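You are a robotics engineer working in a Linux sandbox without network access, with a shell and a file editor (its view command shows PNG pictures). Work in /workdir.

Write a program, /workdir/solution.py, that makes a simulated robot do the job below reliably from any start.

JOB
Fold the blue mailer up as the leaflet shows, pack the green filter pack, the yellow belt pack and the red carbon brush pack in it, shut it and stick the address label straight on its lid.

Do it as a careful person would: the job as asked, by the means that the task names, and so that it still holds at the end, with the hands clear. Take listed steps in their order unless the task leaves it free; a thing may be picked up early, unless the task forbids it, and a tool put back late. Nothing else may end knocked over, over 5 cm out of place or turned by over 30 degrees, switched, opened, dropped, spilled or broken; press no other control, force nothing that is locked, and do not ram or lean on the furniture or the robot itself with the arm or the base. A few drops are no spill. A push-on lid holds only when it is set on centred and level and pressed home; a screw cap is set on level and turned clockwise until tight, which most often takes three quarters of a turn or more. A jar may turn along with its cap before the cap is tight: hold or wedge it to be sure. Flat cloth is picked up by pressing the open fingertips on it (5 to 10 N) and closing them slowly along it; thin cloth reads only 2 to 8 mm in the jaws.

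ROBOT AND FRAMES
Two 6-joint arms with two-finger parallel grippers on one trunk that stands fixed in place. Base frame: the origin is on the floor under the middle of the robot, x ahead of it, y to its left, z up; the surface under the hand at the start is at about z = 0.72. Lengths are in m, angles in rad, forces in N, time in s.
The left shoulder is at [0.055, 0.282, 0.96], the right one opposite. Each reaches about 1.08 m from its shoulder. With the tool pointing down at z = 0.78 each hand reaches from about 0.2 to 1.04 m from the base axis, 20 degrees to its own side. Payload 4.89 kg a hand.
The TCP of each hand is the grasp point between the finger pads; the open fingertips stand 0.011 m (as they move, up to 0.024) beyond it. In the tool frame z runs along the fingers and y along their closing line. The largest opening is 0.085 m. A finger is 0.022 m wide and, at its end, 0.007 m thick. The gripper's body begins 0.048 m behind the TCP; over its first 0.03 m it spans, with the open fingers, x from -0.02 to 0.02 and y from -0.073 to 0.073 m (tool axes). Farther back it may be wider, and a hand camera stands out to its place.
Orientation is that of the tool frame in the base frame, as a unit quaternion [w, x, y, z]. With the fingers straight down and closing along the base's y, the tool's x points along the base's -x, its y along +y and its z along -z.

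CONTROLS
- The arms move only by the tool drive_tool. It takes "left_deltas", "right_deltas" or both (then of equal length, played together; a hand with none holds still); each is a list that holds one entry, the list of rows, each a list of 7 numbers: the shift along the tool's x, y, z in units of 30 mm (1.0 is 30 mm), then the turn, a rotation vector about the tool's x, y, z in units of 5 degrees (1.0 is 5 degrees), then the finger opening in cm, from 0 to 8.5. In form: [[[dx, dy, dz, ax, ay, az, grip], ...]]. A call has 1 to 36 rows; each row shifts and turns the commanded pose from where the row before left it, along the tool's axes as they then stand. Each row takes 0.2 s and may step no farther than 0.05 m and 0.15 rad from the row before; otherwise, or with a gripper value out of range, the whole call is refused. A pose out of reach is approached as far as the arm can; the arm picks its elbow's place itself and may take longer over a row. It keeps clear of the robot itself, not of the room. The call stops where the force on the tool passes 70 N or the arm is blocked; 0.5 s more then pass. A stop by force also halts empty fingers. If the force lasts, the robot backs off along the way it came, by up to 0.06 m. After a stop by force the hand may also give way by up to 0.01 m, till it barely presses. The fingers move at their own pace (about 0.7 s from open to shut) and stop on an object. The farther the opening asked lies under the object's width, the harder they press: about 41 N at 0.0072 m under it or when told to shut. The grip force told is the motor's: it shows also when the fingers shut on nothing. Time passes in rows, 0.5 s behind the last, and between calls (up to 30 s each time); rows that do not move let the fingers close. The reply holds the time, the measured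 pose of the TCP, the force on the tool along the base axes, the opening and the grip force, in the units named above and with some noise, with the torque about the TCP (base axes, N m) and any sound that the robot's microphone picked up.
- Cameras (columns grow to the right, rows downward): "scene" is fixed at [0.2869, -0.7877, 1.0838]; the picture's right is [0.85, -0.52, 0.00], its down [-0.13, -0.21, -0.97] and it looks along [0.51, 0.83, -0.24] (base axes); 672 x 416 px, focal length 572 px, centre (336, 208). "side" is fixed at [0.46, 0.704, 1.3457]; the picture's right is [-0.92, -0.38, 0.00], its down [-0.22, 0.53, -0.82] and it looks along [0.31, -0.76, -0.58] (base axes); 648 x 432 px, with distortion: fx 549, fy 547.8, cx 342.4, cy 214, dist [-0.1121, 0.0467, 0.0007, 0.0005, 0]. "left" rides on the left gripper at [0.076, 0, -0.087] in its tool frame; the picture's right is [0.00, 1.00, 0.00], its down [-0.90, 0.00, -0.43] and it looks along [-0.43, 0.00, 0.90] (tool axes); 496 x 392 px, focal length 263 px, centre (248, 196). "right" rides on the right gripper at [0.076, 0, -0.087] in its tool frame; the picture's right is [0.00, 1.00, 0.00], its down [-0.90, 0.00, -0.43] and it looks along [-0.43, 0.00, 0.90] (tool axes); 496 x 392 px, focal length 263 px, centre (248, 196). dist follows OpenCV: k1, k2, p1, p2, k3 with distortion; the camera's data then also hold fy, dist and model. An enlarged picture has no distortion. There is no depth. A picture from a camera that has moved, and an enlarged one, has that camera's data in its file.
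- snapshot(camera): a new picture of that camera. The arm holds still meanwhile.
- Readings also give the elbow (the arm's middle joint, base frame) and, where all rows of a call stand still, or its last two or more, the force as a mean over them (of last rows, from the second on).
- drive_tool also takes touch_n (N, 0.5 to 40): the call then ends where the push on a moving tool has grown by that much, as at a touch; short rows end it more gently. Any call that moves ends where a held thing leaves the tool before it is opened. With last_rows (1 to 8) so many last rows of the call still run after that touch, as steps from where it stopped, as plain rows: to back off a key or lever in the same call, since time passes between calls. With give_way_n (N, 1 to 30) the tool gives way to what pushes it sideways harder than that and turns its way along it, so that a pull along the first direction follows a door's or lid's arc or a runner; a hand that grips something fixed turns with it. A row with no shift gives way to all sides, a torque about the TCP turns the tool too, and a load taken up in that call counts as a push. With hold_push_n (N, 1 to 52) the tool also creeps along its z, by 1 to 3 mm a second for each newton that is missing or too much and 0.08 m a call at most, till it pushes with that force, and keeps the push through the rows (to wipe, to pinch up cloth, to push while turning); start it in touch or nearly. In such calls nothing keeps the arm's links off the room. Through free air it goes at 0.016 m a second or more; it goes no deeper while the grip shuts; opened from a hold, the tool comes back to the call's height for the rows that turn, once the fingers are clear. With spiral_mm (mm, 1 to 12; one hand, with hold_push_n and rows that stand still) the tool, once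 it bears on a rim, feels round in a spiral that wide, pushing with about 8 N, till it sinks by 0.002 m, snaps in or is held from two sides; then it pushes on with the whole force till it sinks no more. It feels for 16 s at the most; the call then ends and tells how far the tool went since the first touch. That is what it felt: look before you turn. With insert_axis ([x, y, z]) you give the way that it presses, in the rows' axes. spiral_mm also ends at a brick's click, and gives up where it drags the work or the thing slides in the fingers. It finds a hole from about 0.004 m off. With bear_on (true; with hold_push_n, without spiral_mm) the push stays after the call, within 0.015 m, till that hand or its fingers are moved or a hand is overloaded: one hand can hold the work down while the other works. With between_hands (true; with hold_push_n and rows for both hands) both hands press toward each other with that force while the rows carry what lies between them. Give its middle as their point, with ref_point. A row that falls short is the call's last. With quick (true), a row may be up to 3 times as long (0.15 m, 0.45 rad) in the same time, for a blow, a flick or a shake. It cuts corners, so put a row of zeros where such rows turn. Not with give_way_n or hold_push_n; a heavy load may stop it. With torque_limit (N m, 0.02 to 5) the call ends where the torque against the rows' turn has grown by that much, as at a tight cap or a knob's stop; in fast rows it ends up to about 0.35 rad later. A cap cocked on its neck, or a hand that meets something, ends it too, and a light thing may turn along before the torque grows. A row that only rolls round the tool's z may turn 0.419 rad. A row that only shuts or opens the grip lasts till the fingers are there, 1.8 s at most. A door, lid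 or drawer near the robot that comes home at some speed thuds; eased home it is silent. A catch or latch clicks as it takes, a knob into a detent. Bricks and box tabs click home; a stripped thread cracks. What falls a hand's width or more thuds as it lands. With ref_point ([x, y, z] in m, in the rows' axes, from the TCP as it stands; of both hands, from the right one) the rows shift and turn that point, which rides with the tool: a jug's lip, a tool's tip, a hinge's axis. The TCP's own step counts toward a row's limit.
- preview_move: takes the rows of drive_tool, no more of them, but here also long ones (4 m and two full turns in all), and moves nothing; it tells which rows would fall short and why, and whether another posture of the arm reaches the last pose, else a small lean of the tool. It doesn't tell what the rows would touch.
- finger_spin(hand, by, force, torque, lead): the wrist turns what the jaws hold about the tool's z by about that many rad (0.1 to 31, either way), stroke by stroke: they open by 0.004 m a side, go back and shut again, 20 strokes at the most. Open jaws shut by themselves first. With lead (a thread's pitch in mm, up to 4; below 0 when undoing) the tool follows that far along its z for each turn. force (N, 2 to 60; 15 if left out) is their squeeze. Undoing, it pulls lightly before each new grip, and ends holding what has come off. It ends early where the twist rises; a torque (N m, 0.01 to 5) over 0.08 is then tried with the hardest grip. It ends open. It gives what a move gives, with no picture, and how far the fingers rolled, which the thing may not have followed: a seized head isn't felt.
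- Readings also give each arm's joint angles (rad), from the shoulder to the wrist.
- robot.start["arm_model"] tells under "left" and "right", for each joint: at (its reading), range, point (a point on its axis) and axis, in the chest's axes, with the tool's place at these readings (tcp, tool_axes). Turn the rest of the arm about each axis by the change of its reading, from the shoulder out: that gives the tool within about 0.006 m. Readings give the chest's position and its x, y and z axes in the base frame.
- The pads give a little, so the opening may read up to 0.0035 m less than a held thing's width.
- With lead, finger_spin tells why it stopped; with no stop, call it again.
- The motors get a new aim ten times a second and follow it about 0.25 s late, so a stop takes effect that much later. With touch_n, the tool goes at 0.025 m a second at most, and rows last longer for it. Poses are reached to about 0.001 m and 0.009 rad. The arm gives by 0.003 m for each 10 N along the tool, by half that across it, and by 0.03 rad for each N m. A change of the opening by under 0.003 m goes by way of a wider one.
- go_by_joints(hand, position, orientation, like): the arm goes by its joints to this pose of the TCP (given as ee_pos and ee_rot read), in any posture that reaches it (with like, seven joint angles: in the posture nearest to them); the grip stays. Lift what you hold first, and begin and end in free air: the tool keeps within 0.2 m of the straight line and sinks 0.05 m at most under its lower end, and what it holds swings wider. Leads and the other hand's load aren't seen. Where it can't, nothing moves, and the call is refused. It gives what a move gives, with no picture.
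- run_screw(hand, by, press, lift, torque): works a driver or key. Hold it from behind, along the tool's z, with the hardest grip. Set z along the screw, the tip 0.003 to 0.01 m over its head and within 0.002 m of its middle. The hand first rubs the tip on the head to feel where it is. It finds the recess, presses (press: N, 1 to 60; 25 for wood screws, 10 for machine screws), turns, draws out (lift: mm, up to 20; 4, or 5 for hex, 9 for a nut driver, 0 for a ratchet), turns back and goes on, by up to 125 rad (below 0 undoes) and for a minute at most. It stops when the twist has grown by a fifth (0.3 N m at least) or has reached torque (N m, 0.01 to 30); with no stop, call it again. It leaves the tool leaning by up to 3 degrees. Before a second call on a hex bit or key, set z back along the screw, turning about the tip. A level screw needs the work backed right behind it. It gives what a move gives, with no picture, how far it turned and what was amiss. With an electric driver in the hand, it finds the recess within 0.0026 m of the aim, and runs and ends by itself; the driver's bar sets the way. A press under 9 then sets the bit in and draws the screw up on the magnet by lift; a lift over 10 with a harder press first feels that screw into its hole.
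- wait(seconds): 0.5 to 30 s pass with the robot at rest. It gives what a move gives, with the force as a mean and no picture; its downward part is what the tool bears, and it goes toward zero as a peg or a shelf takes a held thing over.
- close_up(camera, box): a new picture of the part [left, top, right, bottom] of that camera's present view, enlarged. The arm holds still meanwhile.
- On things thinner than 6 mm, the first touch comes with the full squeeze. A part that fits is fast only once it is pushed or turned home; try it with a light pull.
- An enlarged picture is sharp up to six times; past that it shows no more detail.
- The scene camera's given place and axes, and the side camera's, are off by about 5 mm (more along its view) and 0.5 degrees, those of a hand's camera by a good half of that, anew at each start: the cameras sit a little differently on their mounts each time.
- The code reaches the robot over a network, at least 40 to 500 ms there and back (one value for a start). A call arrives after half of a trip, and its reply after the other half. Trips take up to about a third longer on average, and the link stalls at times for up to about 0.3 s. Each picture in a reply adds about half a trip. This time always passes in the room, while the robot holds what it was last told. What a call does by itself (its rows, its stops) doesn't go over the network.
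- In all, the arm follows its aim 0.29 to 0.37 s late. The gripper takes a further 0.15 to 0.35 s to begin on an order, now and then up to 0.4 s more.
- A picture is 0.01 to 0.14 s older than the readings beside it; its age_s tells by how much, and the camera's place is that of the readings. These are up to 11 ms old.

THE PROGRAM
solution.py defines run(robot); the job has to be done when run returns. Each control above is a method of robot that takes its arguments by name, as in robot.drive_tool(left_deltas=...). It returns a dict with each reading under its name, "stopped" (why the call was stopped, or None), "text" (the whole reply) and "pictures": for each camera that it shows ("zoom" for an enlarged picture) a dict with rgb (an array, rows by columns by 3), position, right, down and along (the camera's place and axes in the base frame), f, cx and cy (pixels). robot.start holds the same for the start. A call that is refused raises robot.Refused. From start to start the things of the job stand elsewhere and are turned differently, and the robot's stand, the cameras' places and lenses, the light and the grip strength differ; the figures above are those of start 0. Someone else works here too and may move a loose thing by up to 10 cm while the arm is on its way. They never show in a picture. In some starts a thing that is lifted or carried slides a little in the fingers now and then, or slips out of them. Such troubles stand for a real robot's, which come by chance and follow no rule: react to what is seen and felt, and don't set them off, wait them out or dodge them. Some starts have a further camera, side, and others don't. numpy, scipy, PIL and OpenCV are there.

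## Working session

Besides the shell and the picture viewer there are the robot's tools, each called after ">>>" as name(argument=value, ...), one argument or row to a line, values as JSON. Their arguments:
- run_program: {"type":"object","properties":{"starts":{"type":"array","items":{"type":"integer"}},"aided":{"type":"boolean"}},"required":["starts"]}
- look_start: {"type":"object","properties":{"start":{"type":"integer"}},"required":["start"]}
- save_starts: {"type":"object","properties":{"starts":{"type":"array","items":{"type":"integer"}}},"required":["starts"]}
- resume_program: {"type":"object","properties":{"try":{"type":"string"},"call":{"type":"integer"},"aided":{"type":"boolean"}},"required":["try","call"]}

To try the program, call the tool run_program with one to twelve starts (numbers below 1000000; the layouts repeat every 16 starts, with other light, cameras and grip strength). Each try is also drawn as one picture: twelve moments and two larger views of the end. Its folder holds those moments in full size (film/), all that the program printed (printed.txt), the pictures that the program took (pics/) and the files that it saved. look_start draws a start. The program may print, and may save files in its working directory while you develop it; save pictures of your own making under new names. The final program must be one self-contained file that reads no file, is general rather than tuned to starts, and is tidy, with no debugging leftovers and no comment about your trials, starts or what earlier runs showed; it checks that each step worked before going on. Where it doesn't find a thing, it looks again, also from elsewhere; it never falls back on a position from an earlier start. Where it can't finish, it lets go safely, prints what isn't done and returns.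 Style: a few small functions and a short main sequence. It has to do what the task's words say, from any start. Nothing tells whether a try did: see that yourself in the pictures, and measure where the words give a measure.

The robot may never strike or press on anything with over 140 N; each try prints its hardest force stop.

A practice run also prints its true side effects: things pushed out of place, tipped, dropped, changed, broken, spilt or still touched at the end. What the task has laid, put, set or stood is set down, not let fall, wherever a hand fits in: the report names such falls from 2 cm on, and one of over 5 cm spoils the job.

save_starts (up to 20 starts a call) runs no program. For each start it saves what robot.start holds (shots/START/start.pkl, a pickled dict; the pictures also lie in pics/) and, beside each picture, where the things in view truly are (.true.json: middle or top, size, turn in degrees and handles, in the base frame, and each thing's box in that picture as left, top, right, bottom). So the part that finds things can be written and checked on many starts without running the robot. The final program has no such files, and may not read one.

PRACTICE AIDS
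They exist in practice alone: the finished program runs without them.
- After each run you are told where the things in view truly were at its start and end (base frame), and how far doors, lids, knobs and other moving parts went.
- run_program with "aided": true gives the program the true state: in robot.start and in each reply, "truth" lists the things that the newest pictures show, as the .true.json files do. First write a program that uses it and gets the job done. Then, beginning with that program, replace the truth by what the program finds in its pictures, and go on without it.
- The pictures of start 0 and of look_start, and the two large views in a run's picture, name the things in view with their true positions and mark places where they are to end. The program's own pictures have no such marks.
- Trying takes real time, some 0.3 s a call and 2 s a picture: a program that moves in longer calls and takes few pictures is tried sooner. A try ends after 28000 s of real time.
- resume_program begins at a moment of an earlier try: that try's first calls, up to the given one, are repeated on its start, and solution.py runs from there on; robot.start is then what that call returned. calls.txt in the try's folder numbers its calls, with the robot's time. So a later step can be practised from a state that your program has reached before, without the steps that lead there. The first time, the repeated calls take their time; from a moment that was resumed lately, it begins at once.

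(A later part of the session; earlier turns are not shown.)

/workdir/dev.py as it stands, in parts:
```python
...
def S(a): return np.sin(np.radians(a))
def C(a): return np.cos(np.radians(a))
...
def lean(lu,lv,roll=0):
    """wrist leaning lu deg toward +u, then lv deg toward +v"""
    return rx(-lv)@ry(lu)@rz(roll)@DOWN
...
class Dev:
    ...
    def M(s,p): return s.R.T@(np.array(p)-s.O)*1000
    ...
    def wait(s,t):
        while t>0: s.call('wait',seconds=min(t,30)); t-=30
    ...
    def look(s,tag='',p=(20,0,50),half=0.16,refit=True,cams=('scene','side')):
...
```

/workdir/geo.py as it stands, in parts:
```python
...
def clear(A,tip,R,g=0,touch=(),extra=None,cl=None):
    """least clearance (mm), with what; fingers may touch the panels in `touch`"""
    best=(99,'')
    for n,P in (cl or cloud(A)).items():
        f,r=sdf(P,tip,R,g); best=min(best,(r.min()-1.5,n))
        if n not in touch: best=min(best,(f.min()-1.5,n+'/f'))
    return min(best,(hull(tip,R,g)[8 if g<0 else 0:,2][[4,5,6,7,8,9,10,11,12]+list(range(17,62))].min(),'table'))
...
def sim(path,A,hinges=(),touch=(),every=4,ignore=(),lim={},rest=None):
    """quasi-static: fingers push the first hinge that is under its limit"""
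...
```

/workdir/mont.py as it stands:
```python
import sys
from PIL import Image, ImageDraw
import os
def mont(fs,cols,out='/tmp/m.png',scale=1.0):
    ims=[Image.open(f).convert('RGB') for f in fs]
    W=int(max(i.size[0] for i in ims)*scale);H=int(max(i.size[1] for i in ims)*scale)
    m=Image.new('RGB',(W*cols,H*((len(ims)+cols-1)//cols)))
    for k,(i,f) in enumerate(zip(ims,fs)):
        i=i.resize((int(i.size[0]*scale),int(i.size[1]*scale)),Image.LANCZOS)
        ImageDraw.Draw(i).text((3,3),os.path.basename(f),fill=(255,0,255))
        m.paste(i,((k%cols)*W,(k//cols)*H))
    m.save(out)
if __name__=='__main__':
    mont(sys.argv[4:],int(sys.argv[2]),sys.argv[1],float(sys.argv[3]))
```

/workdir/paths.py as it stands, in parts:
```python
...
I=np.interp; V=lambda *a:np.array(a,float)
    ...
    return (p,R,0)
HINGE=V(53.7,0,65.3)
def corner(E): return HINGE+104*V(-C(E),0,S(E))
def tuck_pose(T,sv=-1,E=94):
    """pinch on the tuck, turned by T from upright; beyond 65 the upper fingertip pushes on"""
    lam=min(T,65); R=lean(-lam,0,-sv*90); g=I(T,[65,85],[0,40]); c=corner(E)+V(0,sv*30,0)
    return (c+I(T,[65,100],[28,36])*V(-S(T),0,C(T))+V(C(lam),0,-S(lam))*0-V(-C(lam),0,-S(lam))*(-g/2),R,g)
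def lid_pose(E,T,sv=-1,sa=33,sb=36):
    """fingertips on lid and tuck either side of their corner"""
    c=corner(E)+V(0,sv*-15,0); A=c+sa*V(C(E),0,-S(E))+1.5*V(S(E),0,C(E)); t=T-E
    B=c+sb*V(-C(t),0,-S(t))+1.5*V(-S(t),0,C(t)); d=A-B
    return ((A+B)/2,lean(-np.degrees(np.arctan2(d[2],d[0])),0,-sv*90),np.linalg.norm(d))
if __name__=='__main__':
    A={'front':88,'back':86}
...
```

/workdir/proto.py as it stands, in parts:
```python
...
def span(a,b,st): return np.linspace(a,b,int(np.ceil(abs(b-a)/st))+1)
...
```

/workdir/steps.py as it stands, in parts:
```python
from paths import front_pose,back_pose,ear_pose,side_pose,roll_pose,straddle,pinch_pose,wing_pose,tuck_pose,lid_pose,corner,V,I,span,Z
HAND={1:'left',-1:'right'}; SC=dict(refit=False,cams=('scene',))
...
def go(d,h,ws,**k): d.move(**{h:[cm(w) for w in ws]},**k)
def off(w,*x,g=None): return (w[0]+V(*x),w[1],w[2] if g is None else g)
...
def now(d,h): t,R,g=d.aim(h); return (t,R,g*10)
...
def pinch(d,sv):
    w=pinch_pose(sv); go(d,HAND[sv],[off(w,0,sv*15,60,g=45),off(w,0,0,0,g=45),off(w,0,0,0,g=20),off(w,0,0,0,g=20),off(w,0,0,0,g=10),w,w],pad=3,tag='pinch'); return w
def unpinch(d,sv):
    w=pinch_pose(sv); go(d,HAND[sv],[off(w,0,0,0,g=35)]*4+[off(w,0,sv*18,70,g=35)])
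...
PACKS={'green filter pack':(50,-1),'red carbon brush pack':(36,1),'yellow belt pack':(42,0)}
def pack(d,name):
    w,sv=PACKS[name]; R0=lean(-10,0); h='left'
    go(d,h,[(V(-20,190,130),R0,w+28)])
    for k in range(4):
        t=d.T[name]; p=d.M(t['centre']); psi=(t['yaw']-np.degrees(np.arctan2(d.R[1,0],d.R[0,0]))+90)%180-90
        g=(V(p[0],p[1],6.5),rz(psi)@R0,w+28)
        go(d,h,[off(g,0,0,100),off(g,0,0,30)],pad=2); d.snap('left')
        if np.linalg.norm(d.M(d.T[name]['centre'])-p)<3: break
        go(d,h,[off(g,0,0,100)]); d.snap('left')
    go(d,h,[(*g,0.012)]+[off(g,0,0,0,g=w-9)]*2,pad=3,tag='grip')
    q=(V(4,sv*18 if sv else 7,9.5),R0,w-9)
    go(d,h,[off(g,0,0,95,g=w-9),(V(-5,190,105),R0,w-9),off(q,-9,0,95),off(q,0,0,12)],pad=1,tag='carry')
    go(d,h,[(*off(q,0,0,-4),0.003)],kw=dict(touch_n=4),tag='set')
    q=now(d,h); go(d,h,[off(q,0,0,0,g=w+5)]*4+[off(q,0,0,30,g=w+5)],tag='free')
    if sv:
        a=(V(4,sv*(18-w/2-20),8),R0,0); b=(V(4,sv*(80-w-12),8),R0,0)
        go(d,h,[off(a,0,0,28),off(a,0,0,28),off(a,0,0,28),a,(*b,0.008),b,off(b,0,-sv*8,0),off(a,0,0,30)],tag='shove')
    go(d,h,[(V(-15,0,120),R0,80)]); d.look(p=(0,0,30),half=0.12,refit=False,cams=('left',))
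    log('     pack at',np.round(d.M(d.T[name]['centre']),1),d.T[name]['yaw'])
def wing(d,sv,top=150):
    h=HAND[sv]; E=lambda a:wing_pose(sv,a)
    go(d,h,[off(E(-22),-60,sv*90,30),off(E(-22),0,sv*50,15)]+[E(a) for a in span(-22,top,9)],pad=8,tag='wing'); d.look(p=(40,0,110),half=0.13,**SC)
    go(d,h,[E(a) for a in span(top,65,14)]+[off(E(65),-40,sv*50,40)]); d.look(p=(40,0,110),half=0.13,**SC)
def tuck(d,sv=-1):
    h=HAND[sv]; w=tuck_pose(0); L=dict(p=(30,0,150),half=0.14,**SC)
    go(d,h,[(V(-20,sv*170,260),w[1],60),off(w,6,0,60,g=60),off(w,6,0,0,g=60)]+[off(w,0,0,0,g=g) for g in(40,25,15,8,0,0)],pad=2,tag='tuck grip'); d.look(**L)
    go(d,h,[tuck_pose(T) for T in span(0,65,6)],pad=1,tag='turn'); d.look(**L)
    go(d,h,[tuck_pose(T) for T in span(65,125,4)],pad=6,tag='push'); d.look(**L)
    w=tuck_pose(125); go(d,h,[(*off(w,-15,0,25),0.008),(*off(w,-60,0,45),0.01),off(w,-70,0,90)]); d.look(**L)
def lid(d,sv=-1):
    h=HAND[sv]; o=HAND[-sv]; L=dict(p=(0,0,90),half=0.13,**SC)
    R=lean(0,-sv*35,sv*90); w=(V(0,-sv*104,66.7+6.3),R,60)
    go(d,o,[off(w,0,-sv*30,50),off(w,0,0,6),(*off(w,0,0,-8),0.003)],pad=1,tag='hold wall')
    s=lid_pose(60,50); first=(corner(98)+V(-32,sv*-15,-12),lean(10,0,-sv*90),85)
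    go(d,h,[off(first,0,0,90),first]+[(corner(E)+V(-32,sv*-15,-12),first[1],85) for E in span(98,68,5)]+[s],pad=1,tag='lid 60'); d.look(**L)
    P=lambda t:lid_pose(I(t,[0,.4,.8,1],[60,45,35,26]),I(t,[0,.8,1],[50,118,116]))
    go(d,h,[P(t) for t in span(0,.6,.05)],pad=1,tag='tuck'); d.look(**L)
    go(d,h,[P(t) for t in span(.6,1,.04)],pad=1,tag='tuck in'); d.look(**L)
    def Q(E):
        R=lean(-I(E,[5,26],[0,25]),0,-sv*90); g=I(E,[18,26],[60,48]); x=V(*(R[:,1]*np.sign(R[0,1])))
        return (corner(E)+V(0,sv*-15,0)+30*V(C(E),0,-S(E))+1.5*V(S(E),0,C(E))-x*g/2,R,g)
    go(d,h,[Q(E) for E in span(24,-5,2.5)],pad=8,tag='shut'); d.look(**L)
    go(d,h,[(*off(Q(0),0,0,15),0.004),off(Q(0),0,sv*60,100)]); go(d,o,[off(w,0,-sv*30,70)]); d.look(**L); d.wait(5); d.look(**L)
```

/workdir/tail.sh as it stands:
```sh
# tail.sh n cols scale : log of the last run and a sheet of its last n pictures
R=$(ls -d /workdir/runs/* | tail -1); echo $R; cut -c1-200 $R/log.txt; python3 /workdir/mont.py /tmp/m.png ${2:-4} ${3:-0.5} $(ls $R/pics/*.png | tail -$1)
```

View /tmp/m.png

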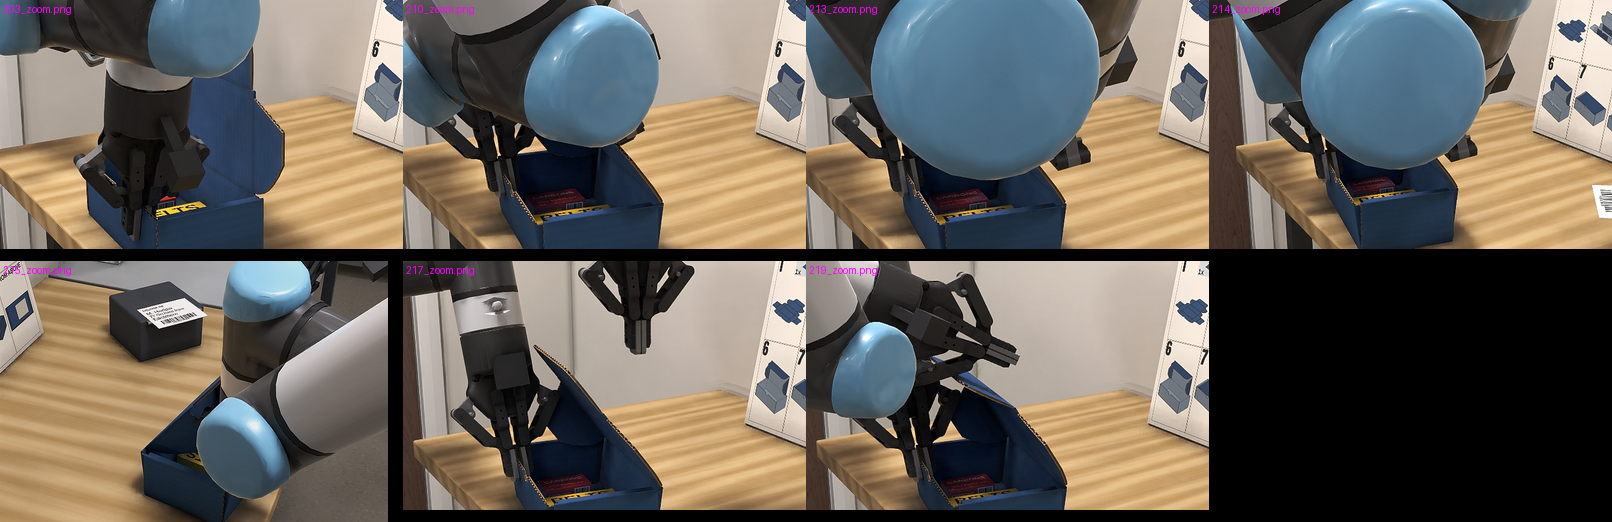

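```bash
cd /workdir && python3 - <<'E'
s=open('paths.py').read()
s=s.replace("HINGE=V(","def brace_pose(sv): return (V(-4,sv*104,64.7),lean(0,sv*20,-sv*90),62)\nHINGE=V(")
open('paths.py','w').write(s)
s=open('steps.py').read()
s=s.replace("corner,V","corner,brace_pose,V")
s=s.replace('''    R=lean(0,-sv*35,sv*90); w=(V(0,-sv*104,66.7+6.3),R,60)
    go(d,o,[off(w,0,-sv*30,50),off(w,0,0,6),(*off(w,0,0,-8),0.003)],pad=1,tag='hold wall')
''','    w=brace_pose(-sv)\n')
s+='''def brace(d,sv):
    w=brace_pose(sv); go(d,HAND[sv],[off(w,0,sv*70,60),off(w,0,sv*8,15),off(w,0,0,6),off(w,0,0,6),(*off(w,0,0,-12),0.003)],pad=1,tag='brace')
'''
open('steps.py','w').write(s)
E
python3 - <<'E'
from paths import *
A={'front':90,'back':88}
for s_ in 'LR': A.update({s_+k:90 for k in('fe','be','out','top','in')})
A.update(Lwing=88,Rwing=88)
w=brace_pose(1)
for E,T in((92,0),(92,70),(80,70),(70,70),(60,70),(45,90),(30,110),(0,90)):
    print(E,T,clear({**A,'lid':92-E,'tuck':T},*w,('Ltop','Lout','Lin','Lfe','Lbe','front','back')))
print('tuck'); sim([tuck_pose(T) for T in span(70,125,5)],{**A,'tuck':60},['tuck'],['tuck'],every=2)
for E,T in((80,50),(60,55),(50,70),(40,100),(33,118),(26,116)):
    w=lid_pose(E,T); print(E,T,w[0],round(w[2]),round(np.degrees(np.arcsin(-w[1][0,2]))),clear({**A,'back':90,'lid':90-E,'tuck':max(T,70)},*w,('lid','tuck')))
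E
cat > solution.py <<'E'
import sys; sys.path.insert(0,'/workdir')
exec(open('/workdir/dev.py').read()); exec(open('/workdir/steps.py').read())
def run(robot):
    d=Dev(robot,(36,166))
    brace(d,1); unpinch(d,-1); go(d,'right',[(V(-40,-200,170),lean(0,-30),0)])
    wing(d,-1,145); d.look(p=(40,0,110)); tuck(d,-1); d.look(p=(40,0,110))
E
```

```text
92 0 (np.float64(6.418463406864682), 'Lwing/f')
92 70 (np.float64(6.418463406864682), 'Lwing/f')
80 70 (np.float64(0.4923900289261267), 'tuck')
70 70 (np.float64(3.909717437358516), 'Lwing/f')
60 70 (np.float64(4.015173355686958), 'Lwing/f')
45 90 (np.float64(4.257395799375343), 'Lwing/f')
30 110 (np.float64(3.157352550540697), 'Lwing/f')
0 90 (np.float64(5.445086338287326), 'lid/f')
tuck
74:9tuck 85:13 89:14 99:19 110:23 121:27 131:23 
  => worst 9.1 tuck end {'tuck': 131.0} envelope 0
80 50 [ 24.   15.  161.3] 64 54 (np.float64(27.070913654340043), 'lid')
60 55 [ -7.3  15.  143.8] 63 31 (np.float64(25.858253734612823), 'lid')
50 70 [-19.1  15.  127.4] 58 13 (np.float64(22.650105716694565), 'lid')
40 100 [-22.5  15.  106.9] 47 -13 (np.float64(17.22031653582505), 'lid')
33 118 [-21.6  15.   95.7] 38 -30 (np.float64(13.377227486744427), 'lid')
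26 116 [-25.4  15.   86.3] 39 -36 (np.float64(7.6754035636952445), 'front/f')
```

>>> resume_program(
  try="036_start0",
  call=166,
  aided=true,
)

```text
start 0: the program ran to its end; ended at 387 s after 19 calls; force stops 0; side effects: spares mailer left roll is still touched; picture: runs/038_start0/film.png
truly, at the start (base frame, m): blue mailer middle [0.676, -0.041, 0.721], turned -92.0 degrees; green filter pack middle [0.752, 0.267, 0.729], turned -176.0 degrees; blue mailer inside top [0.68, -0.041, 0.723], turned -92.0 degrees; yellow belt pack middle [0.934, 0.267, 0.728], turned 32.0 degrees; red carbon brush pack middle [0.905, 0.148, 0.729], turned -23.0 degrees; address label middle [0.806, -0.305, 0.795], turned -128.0 degrees; blue mailer left inner wall middle [0.684, 0.158, 0.721], turned to 0.0 degrees (shut 90.0, open 0.0); blue mailer left wall top middle [0.683, 0.124, 0.721], turned to 0.0 degrees (shut 90.0, open 0.0); blue mailer left outer wall middle [0.682, 0.089, 0.721], turned to -0.0 degrees (shut 90.0, open 0.0); blue mailer left front ear middle [0.597, 0.081, 0.721], turned to -0.0 degrees (shut 90.0, open 0.0); blue mailer right inner wall middle [0.667, -0.239, 0.721], turned to 0.0 degrees (shut 90.0, open 0.0); blue mailer right wall top middle [0.669, -0.205, 0.721], turned to 0.0 degrees (shut 90.0, open 0.0); blue mailer left back ear middle [0.765, 0.074, 0.721], turned to 0.0 degrees (shut 90.0, open 0.0); label feeder middle [0.844, -0.335, 0.757], turned -128.0 degrees; blue mailer right outer wall middle [0.67, -0.17, 0.721], turned to -0.0 degrees (shut 90.0, open 0.0); blue mailer right front ear middle [0.587, -0.155, 0.721], turned to -0.0 degrees (shut 90.0, open 0.0)
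truly, at the end (base frame, m): blue mailer middle [0.647, -0.042, 0.721], turned -93.0 degrees; green filter pack middle [0.649, -0.104, 0.732], turned 177.0 degrees; blue mailer inside top [0.651, -0.042, 0.723], turned -93.0 degrees; yellow belt pack middle [0.653, -0.035, 0.731], turned -2.0 degrees; red carbon brush pack middle [0.651, 0.024, 0.732], turned -2.0 degrees; address label middle [0.806, -0.304, 0.795], turned -129.0 degrees; blue mailer left wall top middle [0.651, 0.053, 0.785], turned to 88.1 degrees (shut 90.0, open 0.0); blue mailer left outer wall middle [0.652, 0.057, 0.753], turned to 89.8 degrees (shut 90.0, open 0.0); blue mailer left inner wall middle [0.651, 0.049, 0.754], turned to 91.3 degrees (shut 90.0, open 0.0); blue mailer left lid wing middle [0.686, 0.043, 0.837], turned to 90.8 degrees (shut 90.0, open 0.0); blue mailer left back ear middle [0.683, 0.052, 0.753], turned to 89.5 degrees (shut 90.0, open 0.0); blue mailer tuck flap middle [0.68, -0.043, 0.898], turned to 70.7 degrees (shut 90.0, open 0.0); blue mailer front wall middle [0.594, -0.039, 0.753], turned to 89.9 degrees (shut 90.0, open 0.0); blue mailer lid middle [0.705, -0.044, 0.836], turned to 1.2 degrees (shut 90.0, open 0.0); blue mailer back wall middle [0.702, -0.044, 0.753], turned to 87.4 degrees (shut 90.0, open 0.0); blue mailer right lid wing middle [0.678, -0.131, 0.837], turned to 89.2 degrees (shut 90.0, open 0.0)
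truly, parts that move: blue mailer left inner wall turns from 90 (shut) to 0 (open) degrees: 0 at the start, 0 to 91.3 on the way, 91.3 at the end; blue mailer left wall top turns from 90 (shut) to 0 (open) degrees: 0 at the start, 0 to 88.1 on the way, 88.1 at the end; blue mailer left outer wall turns from 90 (shut) to 0 (open) degrees: -0 at the start, -0 to 90.4 on the way, 89.8 at the end; blue mailer left front ear turns from 90 (shut) to 0 (open) degrees: -0 at the start, -0 to 90 on the way, 89.5 at the end; blue mailer right inner wall turns from 90 (shut) to 0 (open) degrees: 0 at the start, 0 to 91.3 on the way, 91.3 at the end; blue mailer right wall top turns from 90 (shut) to 0 (open) degrees: 0 at the start, 0 to 88.1 on the way, 88 at the end; blue mailer left back ear turns from 90 (shut) to 0 (open) degrees: 0 at the start, 0 to 90 on the way, 89.5 at the end; blue mailer right outer wall turns from 90 (shut) to 0 (open) degrees: -0 at the start, -0 to 89.6 on the way, 89.6 at the end
```

```bash
cd /workdir && ./tail.sh 10 4 0.6
```

```text
/workdir/runs/038_start0
#167 t=349.9 brace L tip[ -2.3 103.3  63.4] F[-1.9  0.4 20.6] g64.1
#170 t=363.3 wing R tip[ 35.8 -54.1 115.7] F[-0.4 -0.7 -0.4] g0.0
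   #171 ANG  L=-4 LBE=90 LFE=90 LIW=91 LOW=90 LWT=88 LWg=91 RIW=91 RWT=88 RWg=161 | base [3. 0. 2.] -93.0 0 real 25
   #173 ANG  BW=91 FW=90 LBE=90 LFE=90 LIW=91 LOW=90 LWT=88 LWg=91 RWg=89 | base [3. 0. 1.] -93.0 0 real 30
   #175 ANG  BW=91 FW=90 LBE=90 LFE=90 LIW=91 LOW=90 LWT=88 LWg=91 RWT=88 RWg=89 | base [3. 0. 1.] -93.0 0 real 32
#176 t=374.9 tuck grip R tip[ 63.2 -26.  194.8] F[-1.1  1.4 -1. ] g2.7
   #177 ANG  BW=90 FW=90 L=-5 LBE=90 LFE=90 LIW=91 LOW=90 LWT=88 LWg=91 RWg=89 TF=4 | base [1. 0. 1.] -93.0 0 real 42
#178 t=378.4 turn R tip[ 37.1 -27.  180.5] F[-1.9  4.4  0.3] g2.7
   #179 ANG  FW=90 LBE=90 LFE=90 LIW=91 LOW=90 LWT=88 LWg=91 RWg=89 TF=66 | base [ 1. -1.  1.] -93.0 0 real 49
#180 t=383.7 push R tip[ 24.8 -26.7 132.7] F[-0.9 -1.2  6.8] g41.3
   #181 ANG  L=7 LBE=90 LFE=90 LIW=91 LOW=90 LWT=88 LWg=91 RWT=88 RWg=89 TF=130 | base [ 1. -1.  1.] -93.0 0 real 56
   #183 ANG  BW=87 FW=90 LBE=90 LFE=90 LIW=91 LOW=90 LWT=88 LWg=91 TF=71 | base [ 1. -1.  1.] -93.0 0 real 60
   #185 ANG  BW=87 FW=90 LBE=90 LFE=90 LIW=91 LOW=90 LWT=88 LWg=91 RWg=89 TF=71 | base [ 1. -1.  1.] -93.0 0 real 61
```

View /tmp/m.png

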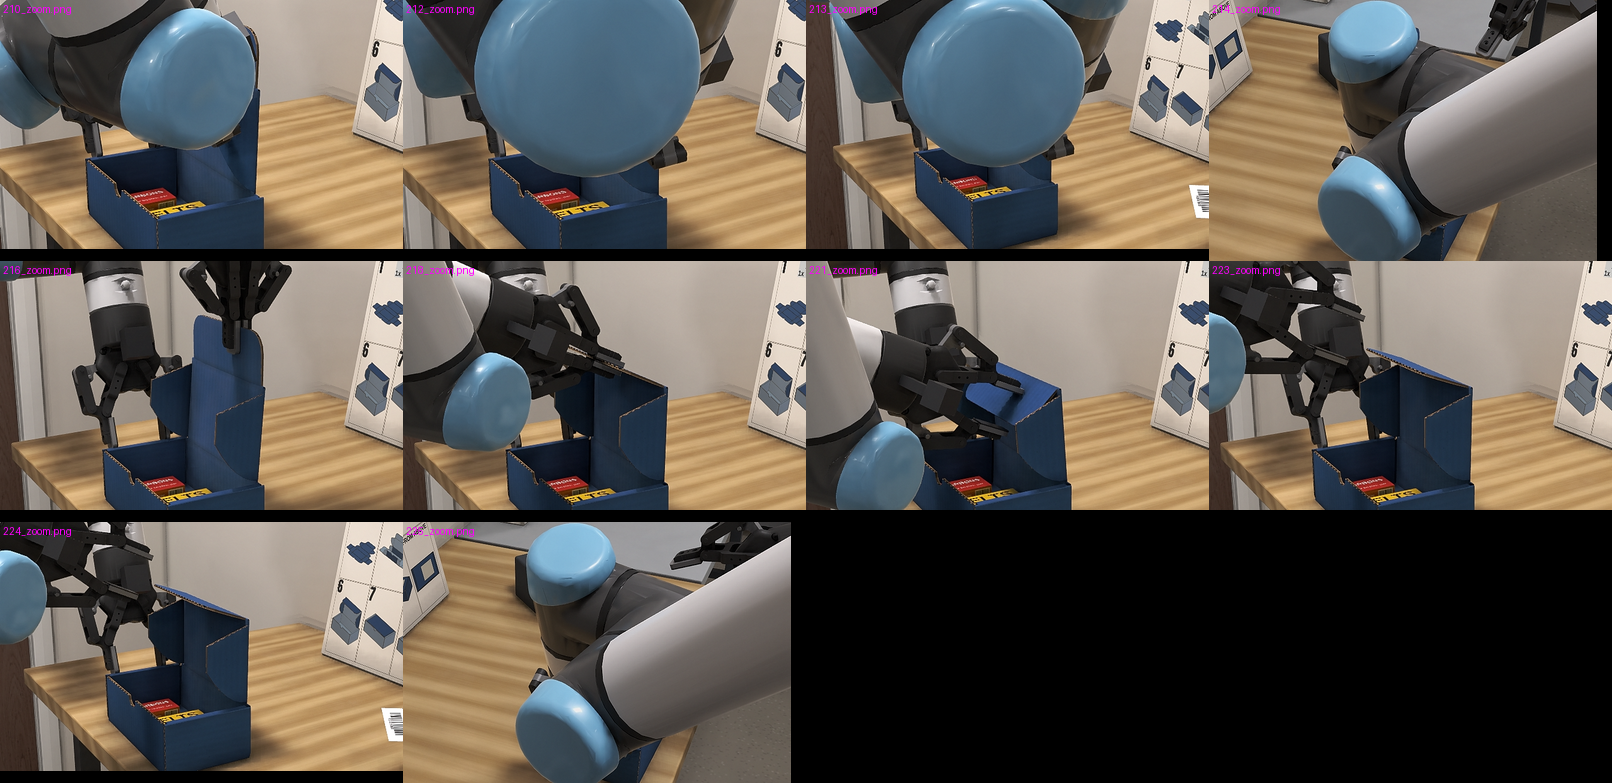

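```bash
cd /workdir && cat > solution.py <<'E'
import sys; sys.path.insert(0,'/workdir')
exec(open('/workdir/dev.py').read()); exec(open('/workdir/steps.py').read())
def run(robot):
    d=Dev(robot,(38,185))
    lid(d,-1); d.look()
E
```

```text
(no output)
```

>>> resume_program(
  try="038_start0",
  call=185,
  aided=true,
)

```text
start 0: the program ran to its end; ended at 419 s after 17 calls; force stops 0; side effects: none; picture: runs/039_start0/film.png
truly, at the start (base frame, m): blue mailer middle [0.676, -0.041, 0.721], turned -92.0 degrees; green filter pack middle [0.752, 0.267, 0.729], turned -176.0 degrees; blue mailer inside top [0.68, -0.041, 0.723], turned -92.0 degrees; yellow belt pack middle [0.934, 0.267, 0.728], turned 32.0 degrees; red carbon brush pack middle [0.905, 0.148, 0.729], turned -23.0 degrees; address label middle [0.806, -0.305, 0.795], turned -128.0 degrees; blue mailer left inner wall middle [0.684, 0.158, 0.721], turned to 0.0 degrees (shut 90.0, open 0.0); blue mailer left wall top middle [0.683, 0.124, 0.721], turned to 0.0 degrees (shut 90.0, open 0.0); blue mailer left outer wall middle [0.682, 0.089, 0.721], turned to -0.0 degrees (shut 90.0, open 0.0); blue mailer left front ear middle [0.597, 0.081, 0.721], turned to -0.0 degrees (shut 90.0, open 0.0); blue mailer right inner wall middle [0.667, -0.239, 0.721], turned to 0.0 degrees (shut 90.0, open 0.0); blue mailer right wall top middle [0.669, -0.205, 0.721], turned to 0.0 degrees (shut 90.0, open 0.0); blue mailer left back ear middle [0.765, 0.074, 0.721], turned to 0.0 degrees (shut 90.0, open 0.0); label feeder middle [0.844, -0.335, 0.757], turned -128.0 degrees; blue mailer right outer wall middle [0.67, -0.17, 0.721], turned to -0.0 degrees (shut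 90.0, open 0.0); blue mailer right front ear middle [0.587, -0.155, 0.721], turned to -0.0 degrees (shut 90.0, open 0.0)
truly, at the end (base frame, m): blue mailer middle [0.622, -0.044, 0.721], turned -93.0 degrees; green filter pack middle [0.623, -0.108, 0.732], turned 177.0 degrees; blue mailer inside top [0.626, -0.044, 0.723], turned -93.0 degrees; yellow belt pack middle [0.63, -0.036, 0.731], turned -3.0 degrees; red carbon brush pack middle [0.627, 0.025, 0.732], turned -2.0 degrees; address label middle [0.806, -0.304, 0.795], turned -129.0 degrees; blue mailer left wall top middle [0.627, 0.052, 0.785], turned to 88.0 degrees (shut 90.0, open 0.0); blue mailer lid middle [0.624, -0.044, 0.795], turned to 77.2 degrees (shut 90.0, open 0.0); blue mailer left lid wing middle [0.623, 0.043, 0.772], turned to 90.7 degrees (shut 90.0, open 0.0); blue mailer right wall top middle [0.618, -0.139, 0.785], turned to 87.8 degrees (shut 90.0, open 0.0); blue mailer tuck flap middle [0.573, -0.041, 0.777], turned to 100.4 degrees (shut 90.0, open 0.0); blue mailer left outer wall middle [0.627, 0.055, 0.753], turned to 89.6 degrees (shut 90.0, open 0.0); blue mailer left inner wall middle [0.627, 0.048, 0.754], turned to 91.3 degrees (shut 90.0, open 0.0); blue mailer right lid wing middle [0.615, -0.131, 0.772], turned to 89.0 degrees (shut 90.0, open 0.0); blue mailer front wall middle [0.569, -0.041, 0.753], turned to 90.0 degrees (shut 90.0, open 0.0); blue mailer right inner wall middle [0.618, -0.135, 0.754], turned to 91.5 degrees (shut 90.0, open 0.0)
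truly, parts that move: blue mailer left inner wall turns from 90 (shut) to 0 (open) degrees: 0 at the start, 0 to 91.3 on the way, 91.3 at the end; blue mailer left wall top turns from 90 (shut) to 0 (open) degrees: 0 at the start, 0 to 88.1 on the way, 88 at the end; blue mailer left outer wall turns from 90 (shut) to 0 (open) degrees: -0 at the start, -0 to 90.4 on the way, 89.6 at the end; blue mailer left front ear turns from 90 (shut) to 0 (open) degrees: -0 at the start, -0 to 90 on the way, 89.5 at the end; blue mailer right inner wall turns from 90 (shut) to 0 (open) degrees: 0 at the start, 0 to 91.5 on the way, 91.5 at the end; blue mailer right wall top turns from 90 (shut) to 0 (open) degrees: 0 at the start, 0 to 88.1 on the way, 87.8 at the end; blue mailer left back ear turns from 90 (shut) to 0 (open) degrees: 0 at the start, 0 to 89.5 on the way, 89.5 at the end; blue mailer right outer wall turns from 90 (shut) to 0 (open) degrees: -0 at the start, -0 to 89.6 on the way, 89.6 at the end
```

```bash
cd /workdir && ./tail.sh 8 4 0.6
```

```text
/workdir/runs/039_start0
#186 t=393.9 lid 60 R tip[  4.7  19.2 158.7] F[ 7.  -3.3 26.3] g72.3
   #187 ANG  BW=91 FW=90 L=11 LBE=90 LFE=90 LIW=91 LOW=90 LWT=88 LWg=91 RWg=89 TF=66 | base [-0.  0.  1.] -93.0 0 real 76
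   (held thing left) stopped in row 14 (right hand): the held
#189 t=399.1 tuck R tip[-22.2  14.9 106.8] F[1.2 1.5 1.8] g47.0
   #190 ANG  BW=91 FW=90 L=45 LBE=90 LFE=90 LIW=91 LOW=90 LWT=88 LWg=91 RWg=89 TF=106 | base [-3. -3.  1.] -93.0 0 real 86
#191 t=402.5 tuck in R tip[-26.   14.6  86.9] F[-0.9 -1.2  3. ] g40.2
   #192 ANG  BW=91 FW=90 L=60 LFE=90 LIW=91 LOW=90 LWT=88 LWg=91 RWg=89 TF=117 | base [-2. -4.  1.] -93.0 0 real 93
#193 t=407.8 shut R tip[-48.   15.3  65.5] F[ 4.3 -0.8 11.4] g62.4
   #194 ANG  BW=91 FW=90 L=78 LFE=90 LIW=91 LOW=90 LWT=88 LWg=91 RWg=89 TF=100 | base [-23.  -3.   2.] -93.0 0 real 102
   (held thing left) stopped in row 3 (right hand): the held 
   #198 ANG  FW=90 L=77 LFE=90 LIW=91 LOW=90 LWT=88 LWg=91 RWT=88 RWg=89 TF=100 | base [-25.  -3.   1.] -93.0 0 real 109
   #200 ANG  FW=90 L=77 LFE=90 LIW=91 LOW=90 LWT=88 LWg=91 RWT=88 RWg=89 TF=100 | base [-25.  -3.   1.] -93.0 0 real 113
   #202 ANG  FW=90 L=77 LFE=90 LIW=91 LOW=90 LWT=88 LWg=91 RWT=88 RWg=89 TF=100 | base [-25.  -3.   1.] -93.0 0 real 116
```

View /tmp/m.png

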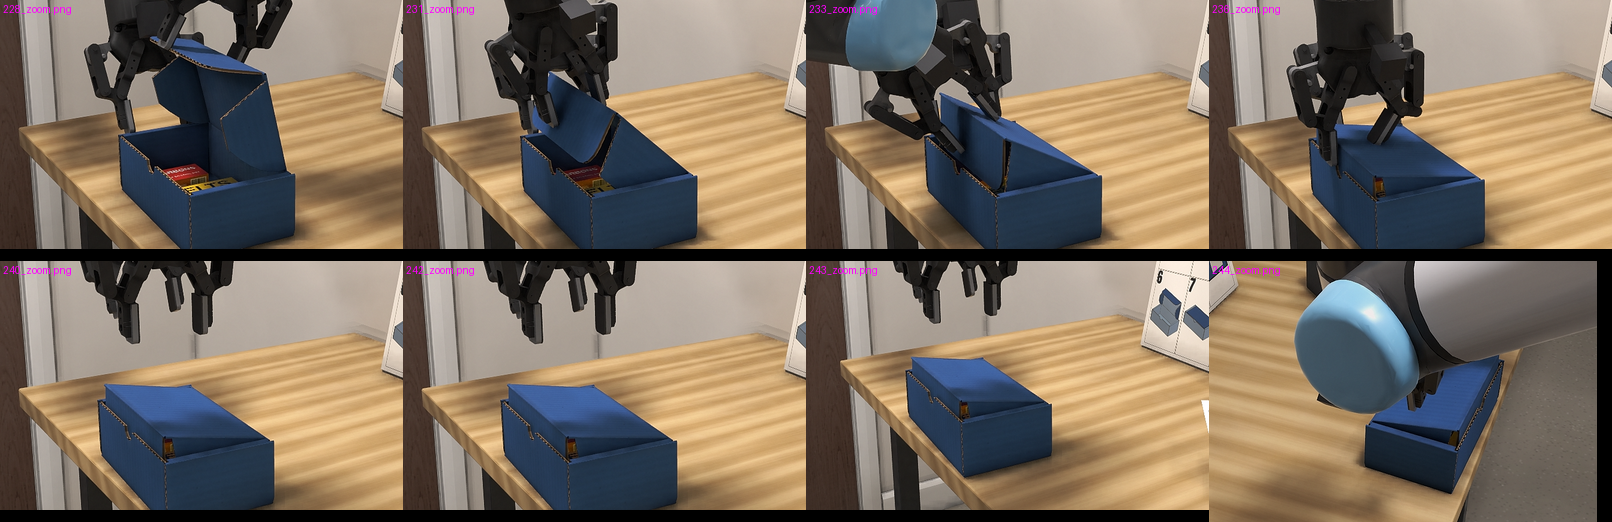

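```bash
cd /workdir && ls runs/039_start0/pics | tail -20 && python3 mont.py /tmp/m.png 2 1.2 runs/039_start0/pics/233_zoom.png runs/039_start0/pics/236_zoom.png; tail -18 runs/039_start0/calls.txt | cut -c1-150
```

```text
226_zoom.json
226_zoom.png
228_zoom.json
228_zoom.png
231_zoom.json
231_zoom.png
233_zoom.json
233_zoom.png
236_zoom.json
236_zoom.png
240_zoom.json
240_zoom.png
242_zoom.json
242_zoom.png
243_zoom.json
243_zoom.png
244_zoom.json
244_zoom.png
185 387.3 s close_up
186 393.9 s drive_tool
187 394.0 s close_up
188 398.1 s drive_tool
189 399.1 s drive_tool
190 399.3 s close_up
191 402.5 s drive_tool
192 402.6 s close_up
193 407.8 s drive_tool
194 407.9 s close_up
195 409.2 s drive_tool
196 411.3 s drive_tool
197 412.6 s drive_tool
198 412.7 s close_up
199 418.4 s wait
200 418.5 s close_up
201 418.7 s close_up
202 418.9 s close_up
```

View /tmp/m.png

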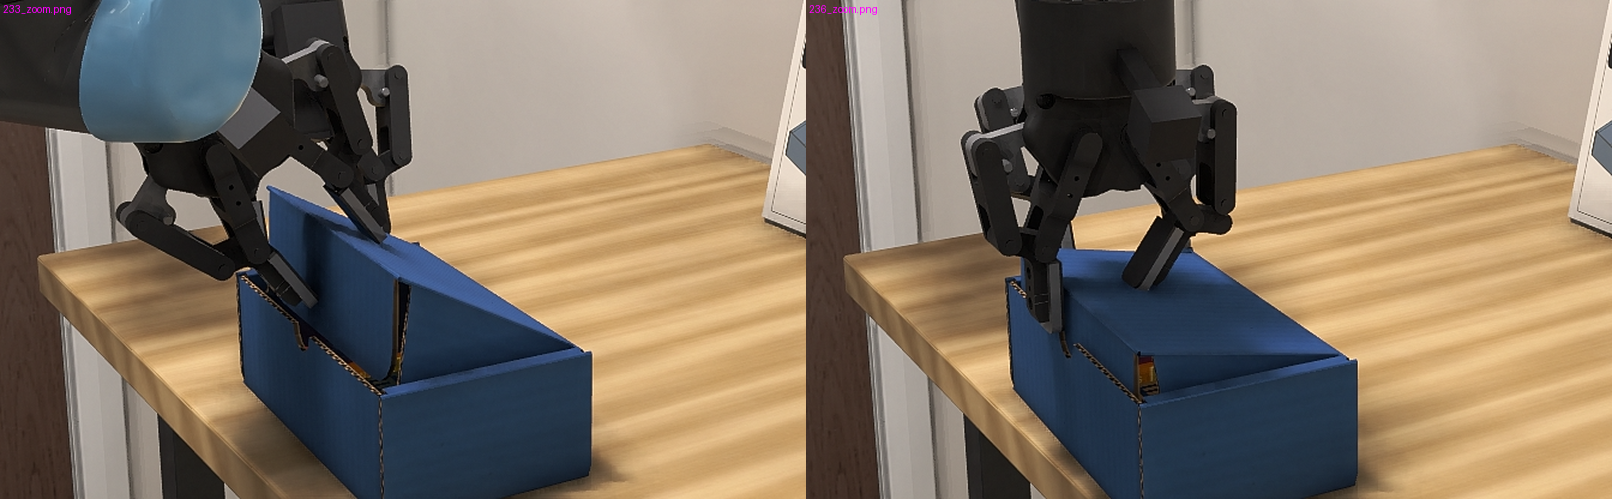

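```bash
cd /workdir && cat > solution.py <<'E'
import sys; sys.path.insert(0,'/workdir')
exec(open('/workdir/dev.py').read()); exec(open('/workdir/steps.py').read())
def run(robot):
    d=Dev(robot,(39,202))
    L=dict(p=(0,0,60),half=0.1,**SC); R=lean(0,0,90)
    go(d,'left',[off(now(d,'left'),0,80,30)])
    go(d,'right',[(V(-35,0,120),R,0)]*3+[(V(-35,0,90),R,0)])
    for z in (82,78,74,70,66,62,58):
        go(d,'right',[(V(-35,0,z),R,0,0.003)],pad=2,tag='press'); d.look(**L)
    go(d,'right',[(V(-35,0,80),R,0,0.004),(V(-35,0,130),R,0)]); d.look(**L); d.wait(10); d.look(**L)
E
```

```text
(no output)
```

>>> resume_program(
  try="039_start0",
  call=202,
  aided=true,
)

```text
start 0: the program ran to its end; ended at 449 s after 20 calls; force stops 0; side effects: none; picture: runs/040_start0/film.png
truly, at the start (base frame, m): blue mailer middle [0.676, -0.041, 0.721], turned -92.0 degrees; green filter pack middle [0.752, 0.267, 0.729], turned -176.0 degrees; blue mailer inside top [0.68, -0.041, 0.723], turned -92.0 degrees; yellow belt pack middle [0.934, 0.267, 0.728], turned 32.0 degrees; red carbon brush pack middle [0.905, 0.148, 0.729], turned -23.0 degrees; address label middle [0.806, -0.305, 0.795], turned -128.0 degrees; blue mailer left inner wall middle [0.684, 0.158, 0.721], turned to 0.0 degrees (shut 90.0, open 0.0); blue mailer left wall top middle [0.683, 0.124, 0.721], turned to 0.0 degrees (shut 90.0, open 0.0); blue mailer left outer wall middle [0.682, 0.089, 0.721], turned to -0.0 degrees (shut 90.0, open 0.0); blue mailer left front ear middle [0.597, 0.081, 0.721], turned to -0.0 degrees (shut 90.0, open 0.0); blue mailer right inner wall middle [0.667, -0.239, 0.721], turned to 0.0 degrees (shut 90.0, open 0.0); blue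 mailer right wall top middle [0.669, -0.205, 0.721], turned to 0.0 degrees (shut 90.0, open 0.0); blue mailer left back ear middle [0.765, 0.074, 0.721], turned to 0.0 degrees (shut 90.0, open 0.0); label feeder middle [0.844, -0.335, 0.757], turned -128.0 degrees; blue mailer right outer wall middle [0.67, -0.17, 0.721], turned to -0.0 degrees (shut 90.0, open 0.0); blue mailer right front ear middle [0.587, -0.155, 0.721], turned to -0.0 degrees (shut 90.0, open 0.0)
truly, at the end (base frame, m): blue mailer middle [0.621, -0.044, 0.721], turned -93.0 degrees; green filter pack middle [0.623, -0.108, 0.732], turned 177.0 degrees; yellow belt pack middle [0.628, -0.036, 0.731], turned -3.0 degrees; red carbon brush pack middle [0.627, 0.025, 0.732], turned -3.0 degrees; address label middle [0.806, -0.304, 0.795], turned -129.0 degrees; blue mailer lid middle [0.625, -0.044, 0.795], turned to 79.5 degrees (shut 90.0, open 0.0); blue mailer tuck flap middle [0.573, -0.041, 0.777], turned to 97.9 degrees (shut 90.0, open 0.0); blue mailer front wall middle [0.568, -0.041, 0.753], turned to 90.0 degrees (shut 90.0, open 0.0); blue mailer right wall top middle [0.616, -0.139, 0.785], turned to 87.8 degrees (shut 90.0, open 0.0); blue mailer left wall top middle [0.626, 0.052, 0.785], turned to 88.0 degrees (shut 90.0, open 0.0); blue mailer right lid wing middle [0.616, -0.131, 0.772], turned to 88.8 degrees (shut 90.0, open 0.0); blue mailer left lid wing middle [0.624, 0.043, 0.772], turned to 90.9 degrees (shut 90.0, open 0.0); blue mailer back wall middle [0.675, -0.046, 0.753], turned to 88.9 degrees (shut 90.0, open 0.0); blue mailer right inner wall middle [0.617, -0.135, 0.754], turned to 91.5 degrees (shut 90.0, open 0.0); blue mailer right front ear middle [0.587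, -0.137, 0.752], turned to 89.5 degrees (shut 90.0, open 0.0); blue mailer left inner wall middle [0.626, 0.048, 0.754], turned to 91.3 degrees (shut 90.0, open 0.0)
truly, parts that move: blue mailer left inner wall turns from 90 (shut) to 0 (open) degrees: 0 at the start, 0 to 91.3 on the way, 91.3 at the end; blue mailer left wall top turns from 90 (shut) to 0 (open) degrees: 0 at the start, 0 to 88.1 on the way, 88 at the end; blue mailer left outer wall turns from 90 (shut) to 0 (open) degrees: -0 at the start, -0 to 89.9 on the way, 89.6 at the end; blue mailer left front ear turns from 90 (shut) to 0 (open) degrees: -0 at the start, -0 to -0 on the way, -0 at the end; blue mailer right inner wall turns from 90 (shut) to 0 (open) degrees: 0 at the start, 0 to 91.5 on the way, 91.5 at the end; blue mailer right wall top turns from 90 (shut) to 0 (open) degrees: 0 at the start, 0 to 87.8 on the way, 87.8 at the end; blue mailer left back ear turns from 90 (shut) to 0 (open) degrees: 0 at the start, 0 to 89.5 on the way, 89.5 at the end; blue mailer right outer wall turns from 90 (shut) to 0 (open) degrees: -0 at the start, -0 to 89.6 on the way, 89.6 at the end
```

```bash
cd /workdir && ./tail.sh 4 4 0.6
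```

```text
/workdir/runs/040_start0
#205 t=425.1 press R tip[-35.8  -0.3  83.7] F[-2.1 -0.7  6.9] g0.0
   #206 ANG  BW=91 FW=90 L=78 LWT=88 LWg=91 RFE=90 RIW=92 RWT=88 RWg=89 TF=100 | base [ 0. -0.  1.] -93.0 0 real 46
#207 t=426.8 press R tip[-35.8  -0.3  83.3] F[-3.  -2.1 14.1] g0.0
   #208 ANG  BW=91 FW=90 L=78 LWT=88 LWg=91 RFE=90 RIW=92 RWT=88 RWg=89 TF=100 | base [ 0. -0.  1.] -93.0 0 real 49
#209 t=428.5 press R tip[-35.7  -0.3  82.9] F[-4.3 -4.4 21.9] g0.0
   #210 ANG  BW=91 FW=90 L=78 LWT=88 LWg=91 RFE=90 RIW=92 RWT=88 RWg=89 TF=100 | base [ 1. -0.  1.] -93.0 0 real 52
#211 t=430.2 press R tip[-35.2  -0.3  82.8] F[-7.  -4.7 30.1] g0.0
   #212 ANG  BW=91 FW=90 L=78 LWT=88 LWg=91 RFE=90 RIW=92 RWT=88 RWg=89 TF=99 | base [1. 1. 1.] -93.0 0 real 56
#213 t=431.9 press R tip[-34.7  -0.4  82.5] F[-8.5 -5.4 39.5] g0.0
   #214 ANG  BW=90 FW=90 L=79 LWT=88 LWg=91 RFE=90 RIW=92 RWT=88 RWg=89 TF=99 | base [1. 1. 1.] -93.0 0 real 59
#215 t=433.6 press R tip[-33.9  -0.1  82.1] F[-7.6 -7.  49.1] g0.0
   #216 ANG  BW=90 FW=90 L=80 LWT=88 LWg=91 RFE=90 RIW=92 RWT=88 RWg=89 TF=98 | base [1. 1. 1.] -93.0 0 real 62
#217 t=435.4 press R tip[-33.3  -0.1  82. ] F[-8.5 -6.3 53.7] g0.0
   #218 ANG  BW=89 FW=90 L=80 LWT=88 LWg=91 RFE=90 RIW=92 RWT=88 RWg=89 TF=98 | base [1. 1. 1.] -93.0 0 real 65
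   #220 ANG  BW=89 FW=90 L=80 LWT=88 LWg=91 RFE=90 RIW=92 RWT=88 RWg=89 TF=98 | base [-1. -0.  1.] -93.0 0 real 68
   #222 ANG  BW=89 FW=90 L=80 LWT=88 LWg=91 RFE=90 RIW=92 RWT=88 RWg=89 TF=98 | base [-1. -0.  1.] -93.0 0 real 76
```

View /tmp/m.png

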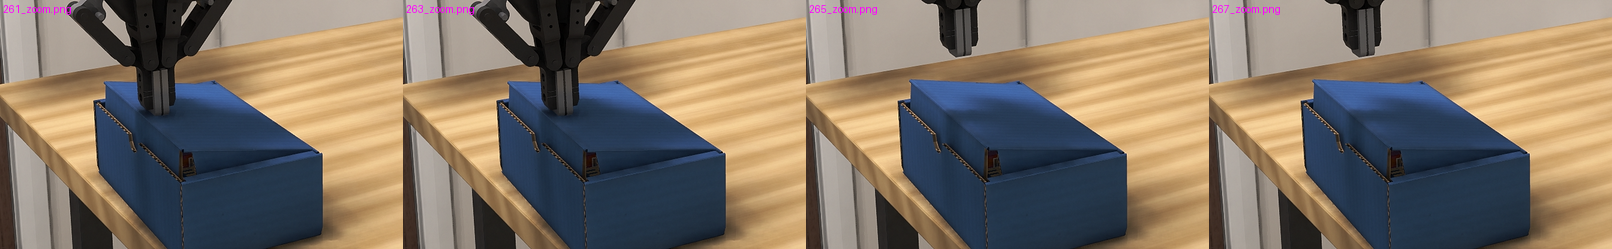

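```bash
cd /workdir && python3 - <<'E'
s=open('paths.py').read()
s=s.replace("(V(-4,sv*104,64.7),lean(0,sv*20,-sv*90),62)","(V(-4,sv*104,64),lean(0,sv*26,-sv*90),62)")
s=s.replace("if __name__","""def shut_pose(E,sv=-1):
    R=lean(-I(E,[17,26],[10,34]),0,-sv*90); g=I(E,[17,26],[48,40]); x=R[:,1]*np.sign(R[0,1])
    return (corner(E)+V(0,sv*-15,0)+33*V(C(E),0,-S(E))+1.5*V(S(E),0,C(E))-x*g/2,R,g)
if __name__""")
open('paths.py','w').write(s)
s=open('steps.py').read()
s=s.replace("corner,brace_pose","corner,shut_pose,brace_pose")
s=s.replace("V(p[0],p[1],6.5)","V(p[0],p[1],9.5)")
s=s.replace("q=(V(4,sv*18 if sv else 7,9.5),R0,w-9)","v0={-1:-14,1:24,0:7}[sv]; q=(V(4,v0,12.5),R0,w-9)")
s=s.replace("a=(V(4,sv*(18-w/2-20),8),R0,0); b=(V(4,sv*(80-w-12),8),R0,0)","a=(V(4,v0-sv*(w/2+17),8),R0,0); b=(V(4,sv*(79-w-12),8),R0,0)")
s=s.replace("d.T[name]['yaw'])\ndef wing","d.T[name]['yaw'],[np.round(d.M(d.T[n]['centre'])[1],1) for n in PACKS])\ndef wing")
a=s.index("    def Q(E):"); b=s.index("def brace")
s=s[:a]+'''    go(d,h,[shut_pose(E) for E in span(26,8,1.5)],pad=2,tag='lower'); d.look(**L)
    R=lean(0,0,-sv*90); top=(V(-32,0,66.8),R,0)
    go(d,h,[off(shut_pose(8),0,0,25)]+[off(top,0,0,40)]*4+[off(top,0,0,22)]); d.look(**L)
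    go(d,h,[(*off(top,0,0,-6),0.003)],pad=6,tag='shut'); d.look(**L)
    go(d,h,[(*off(top,0,0,15),0.004),off(top,0,sv*60,100)]); go(d,o,[off(w,0,-sv*30,70)]); d.look(**L); d.wait(5); d.look(**L)
'''+s[b:]
open('steps.py','w').write(s)
E
cat > solution.py <<'E'
import sys; sys.path.insert(0,'/workdir')
exec(open('/workdir/dev.py').read()); exec(open('/workdir/steps.py').read())
def run(robot):
    d=Dev(robot,(34,124))
    for n in PACKS: pack(d,n)
    go(d,'left',[(V(-60,200,150),lean(-10,0),0)]); d.look()
    pinch(d,-1); wing(d,1,145)
    brace(d,1); unpinch(d,-1); go(d,'right',[(V(-40,-200,170),lean(0,-30),0)])
    wing(d,-1,145); d.look(p=(40,0,110)); tuck(d,-1); lid(d,-1); d.look()
E
```

```text
(no output)
```

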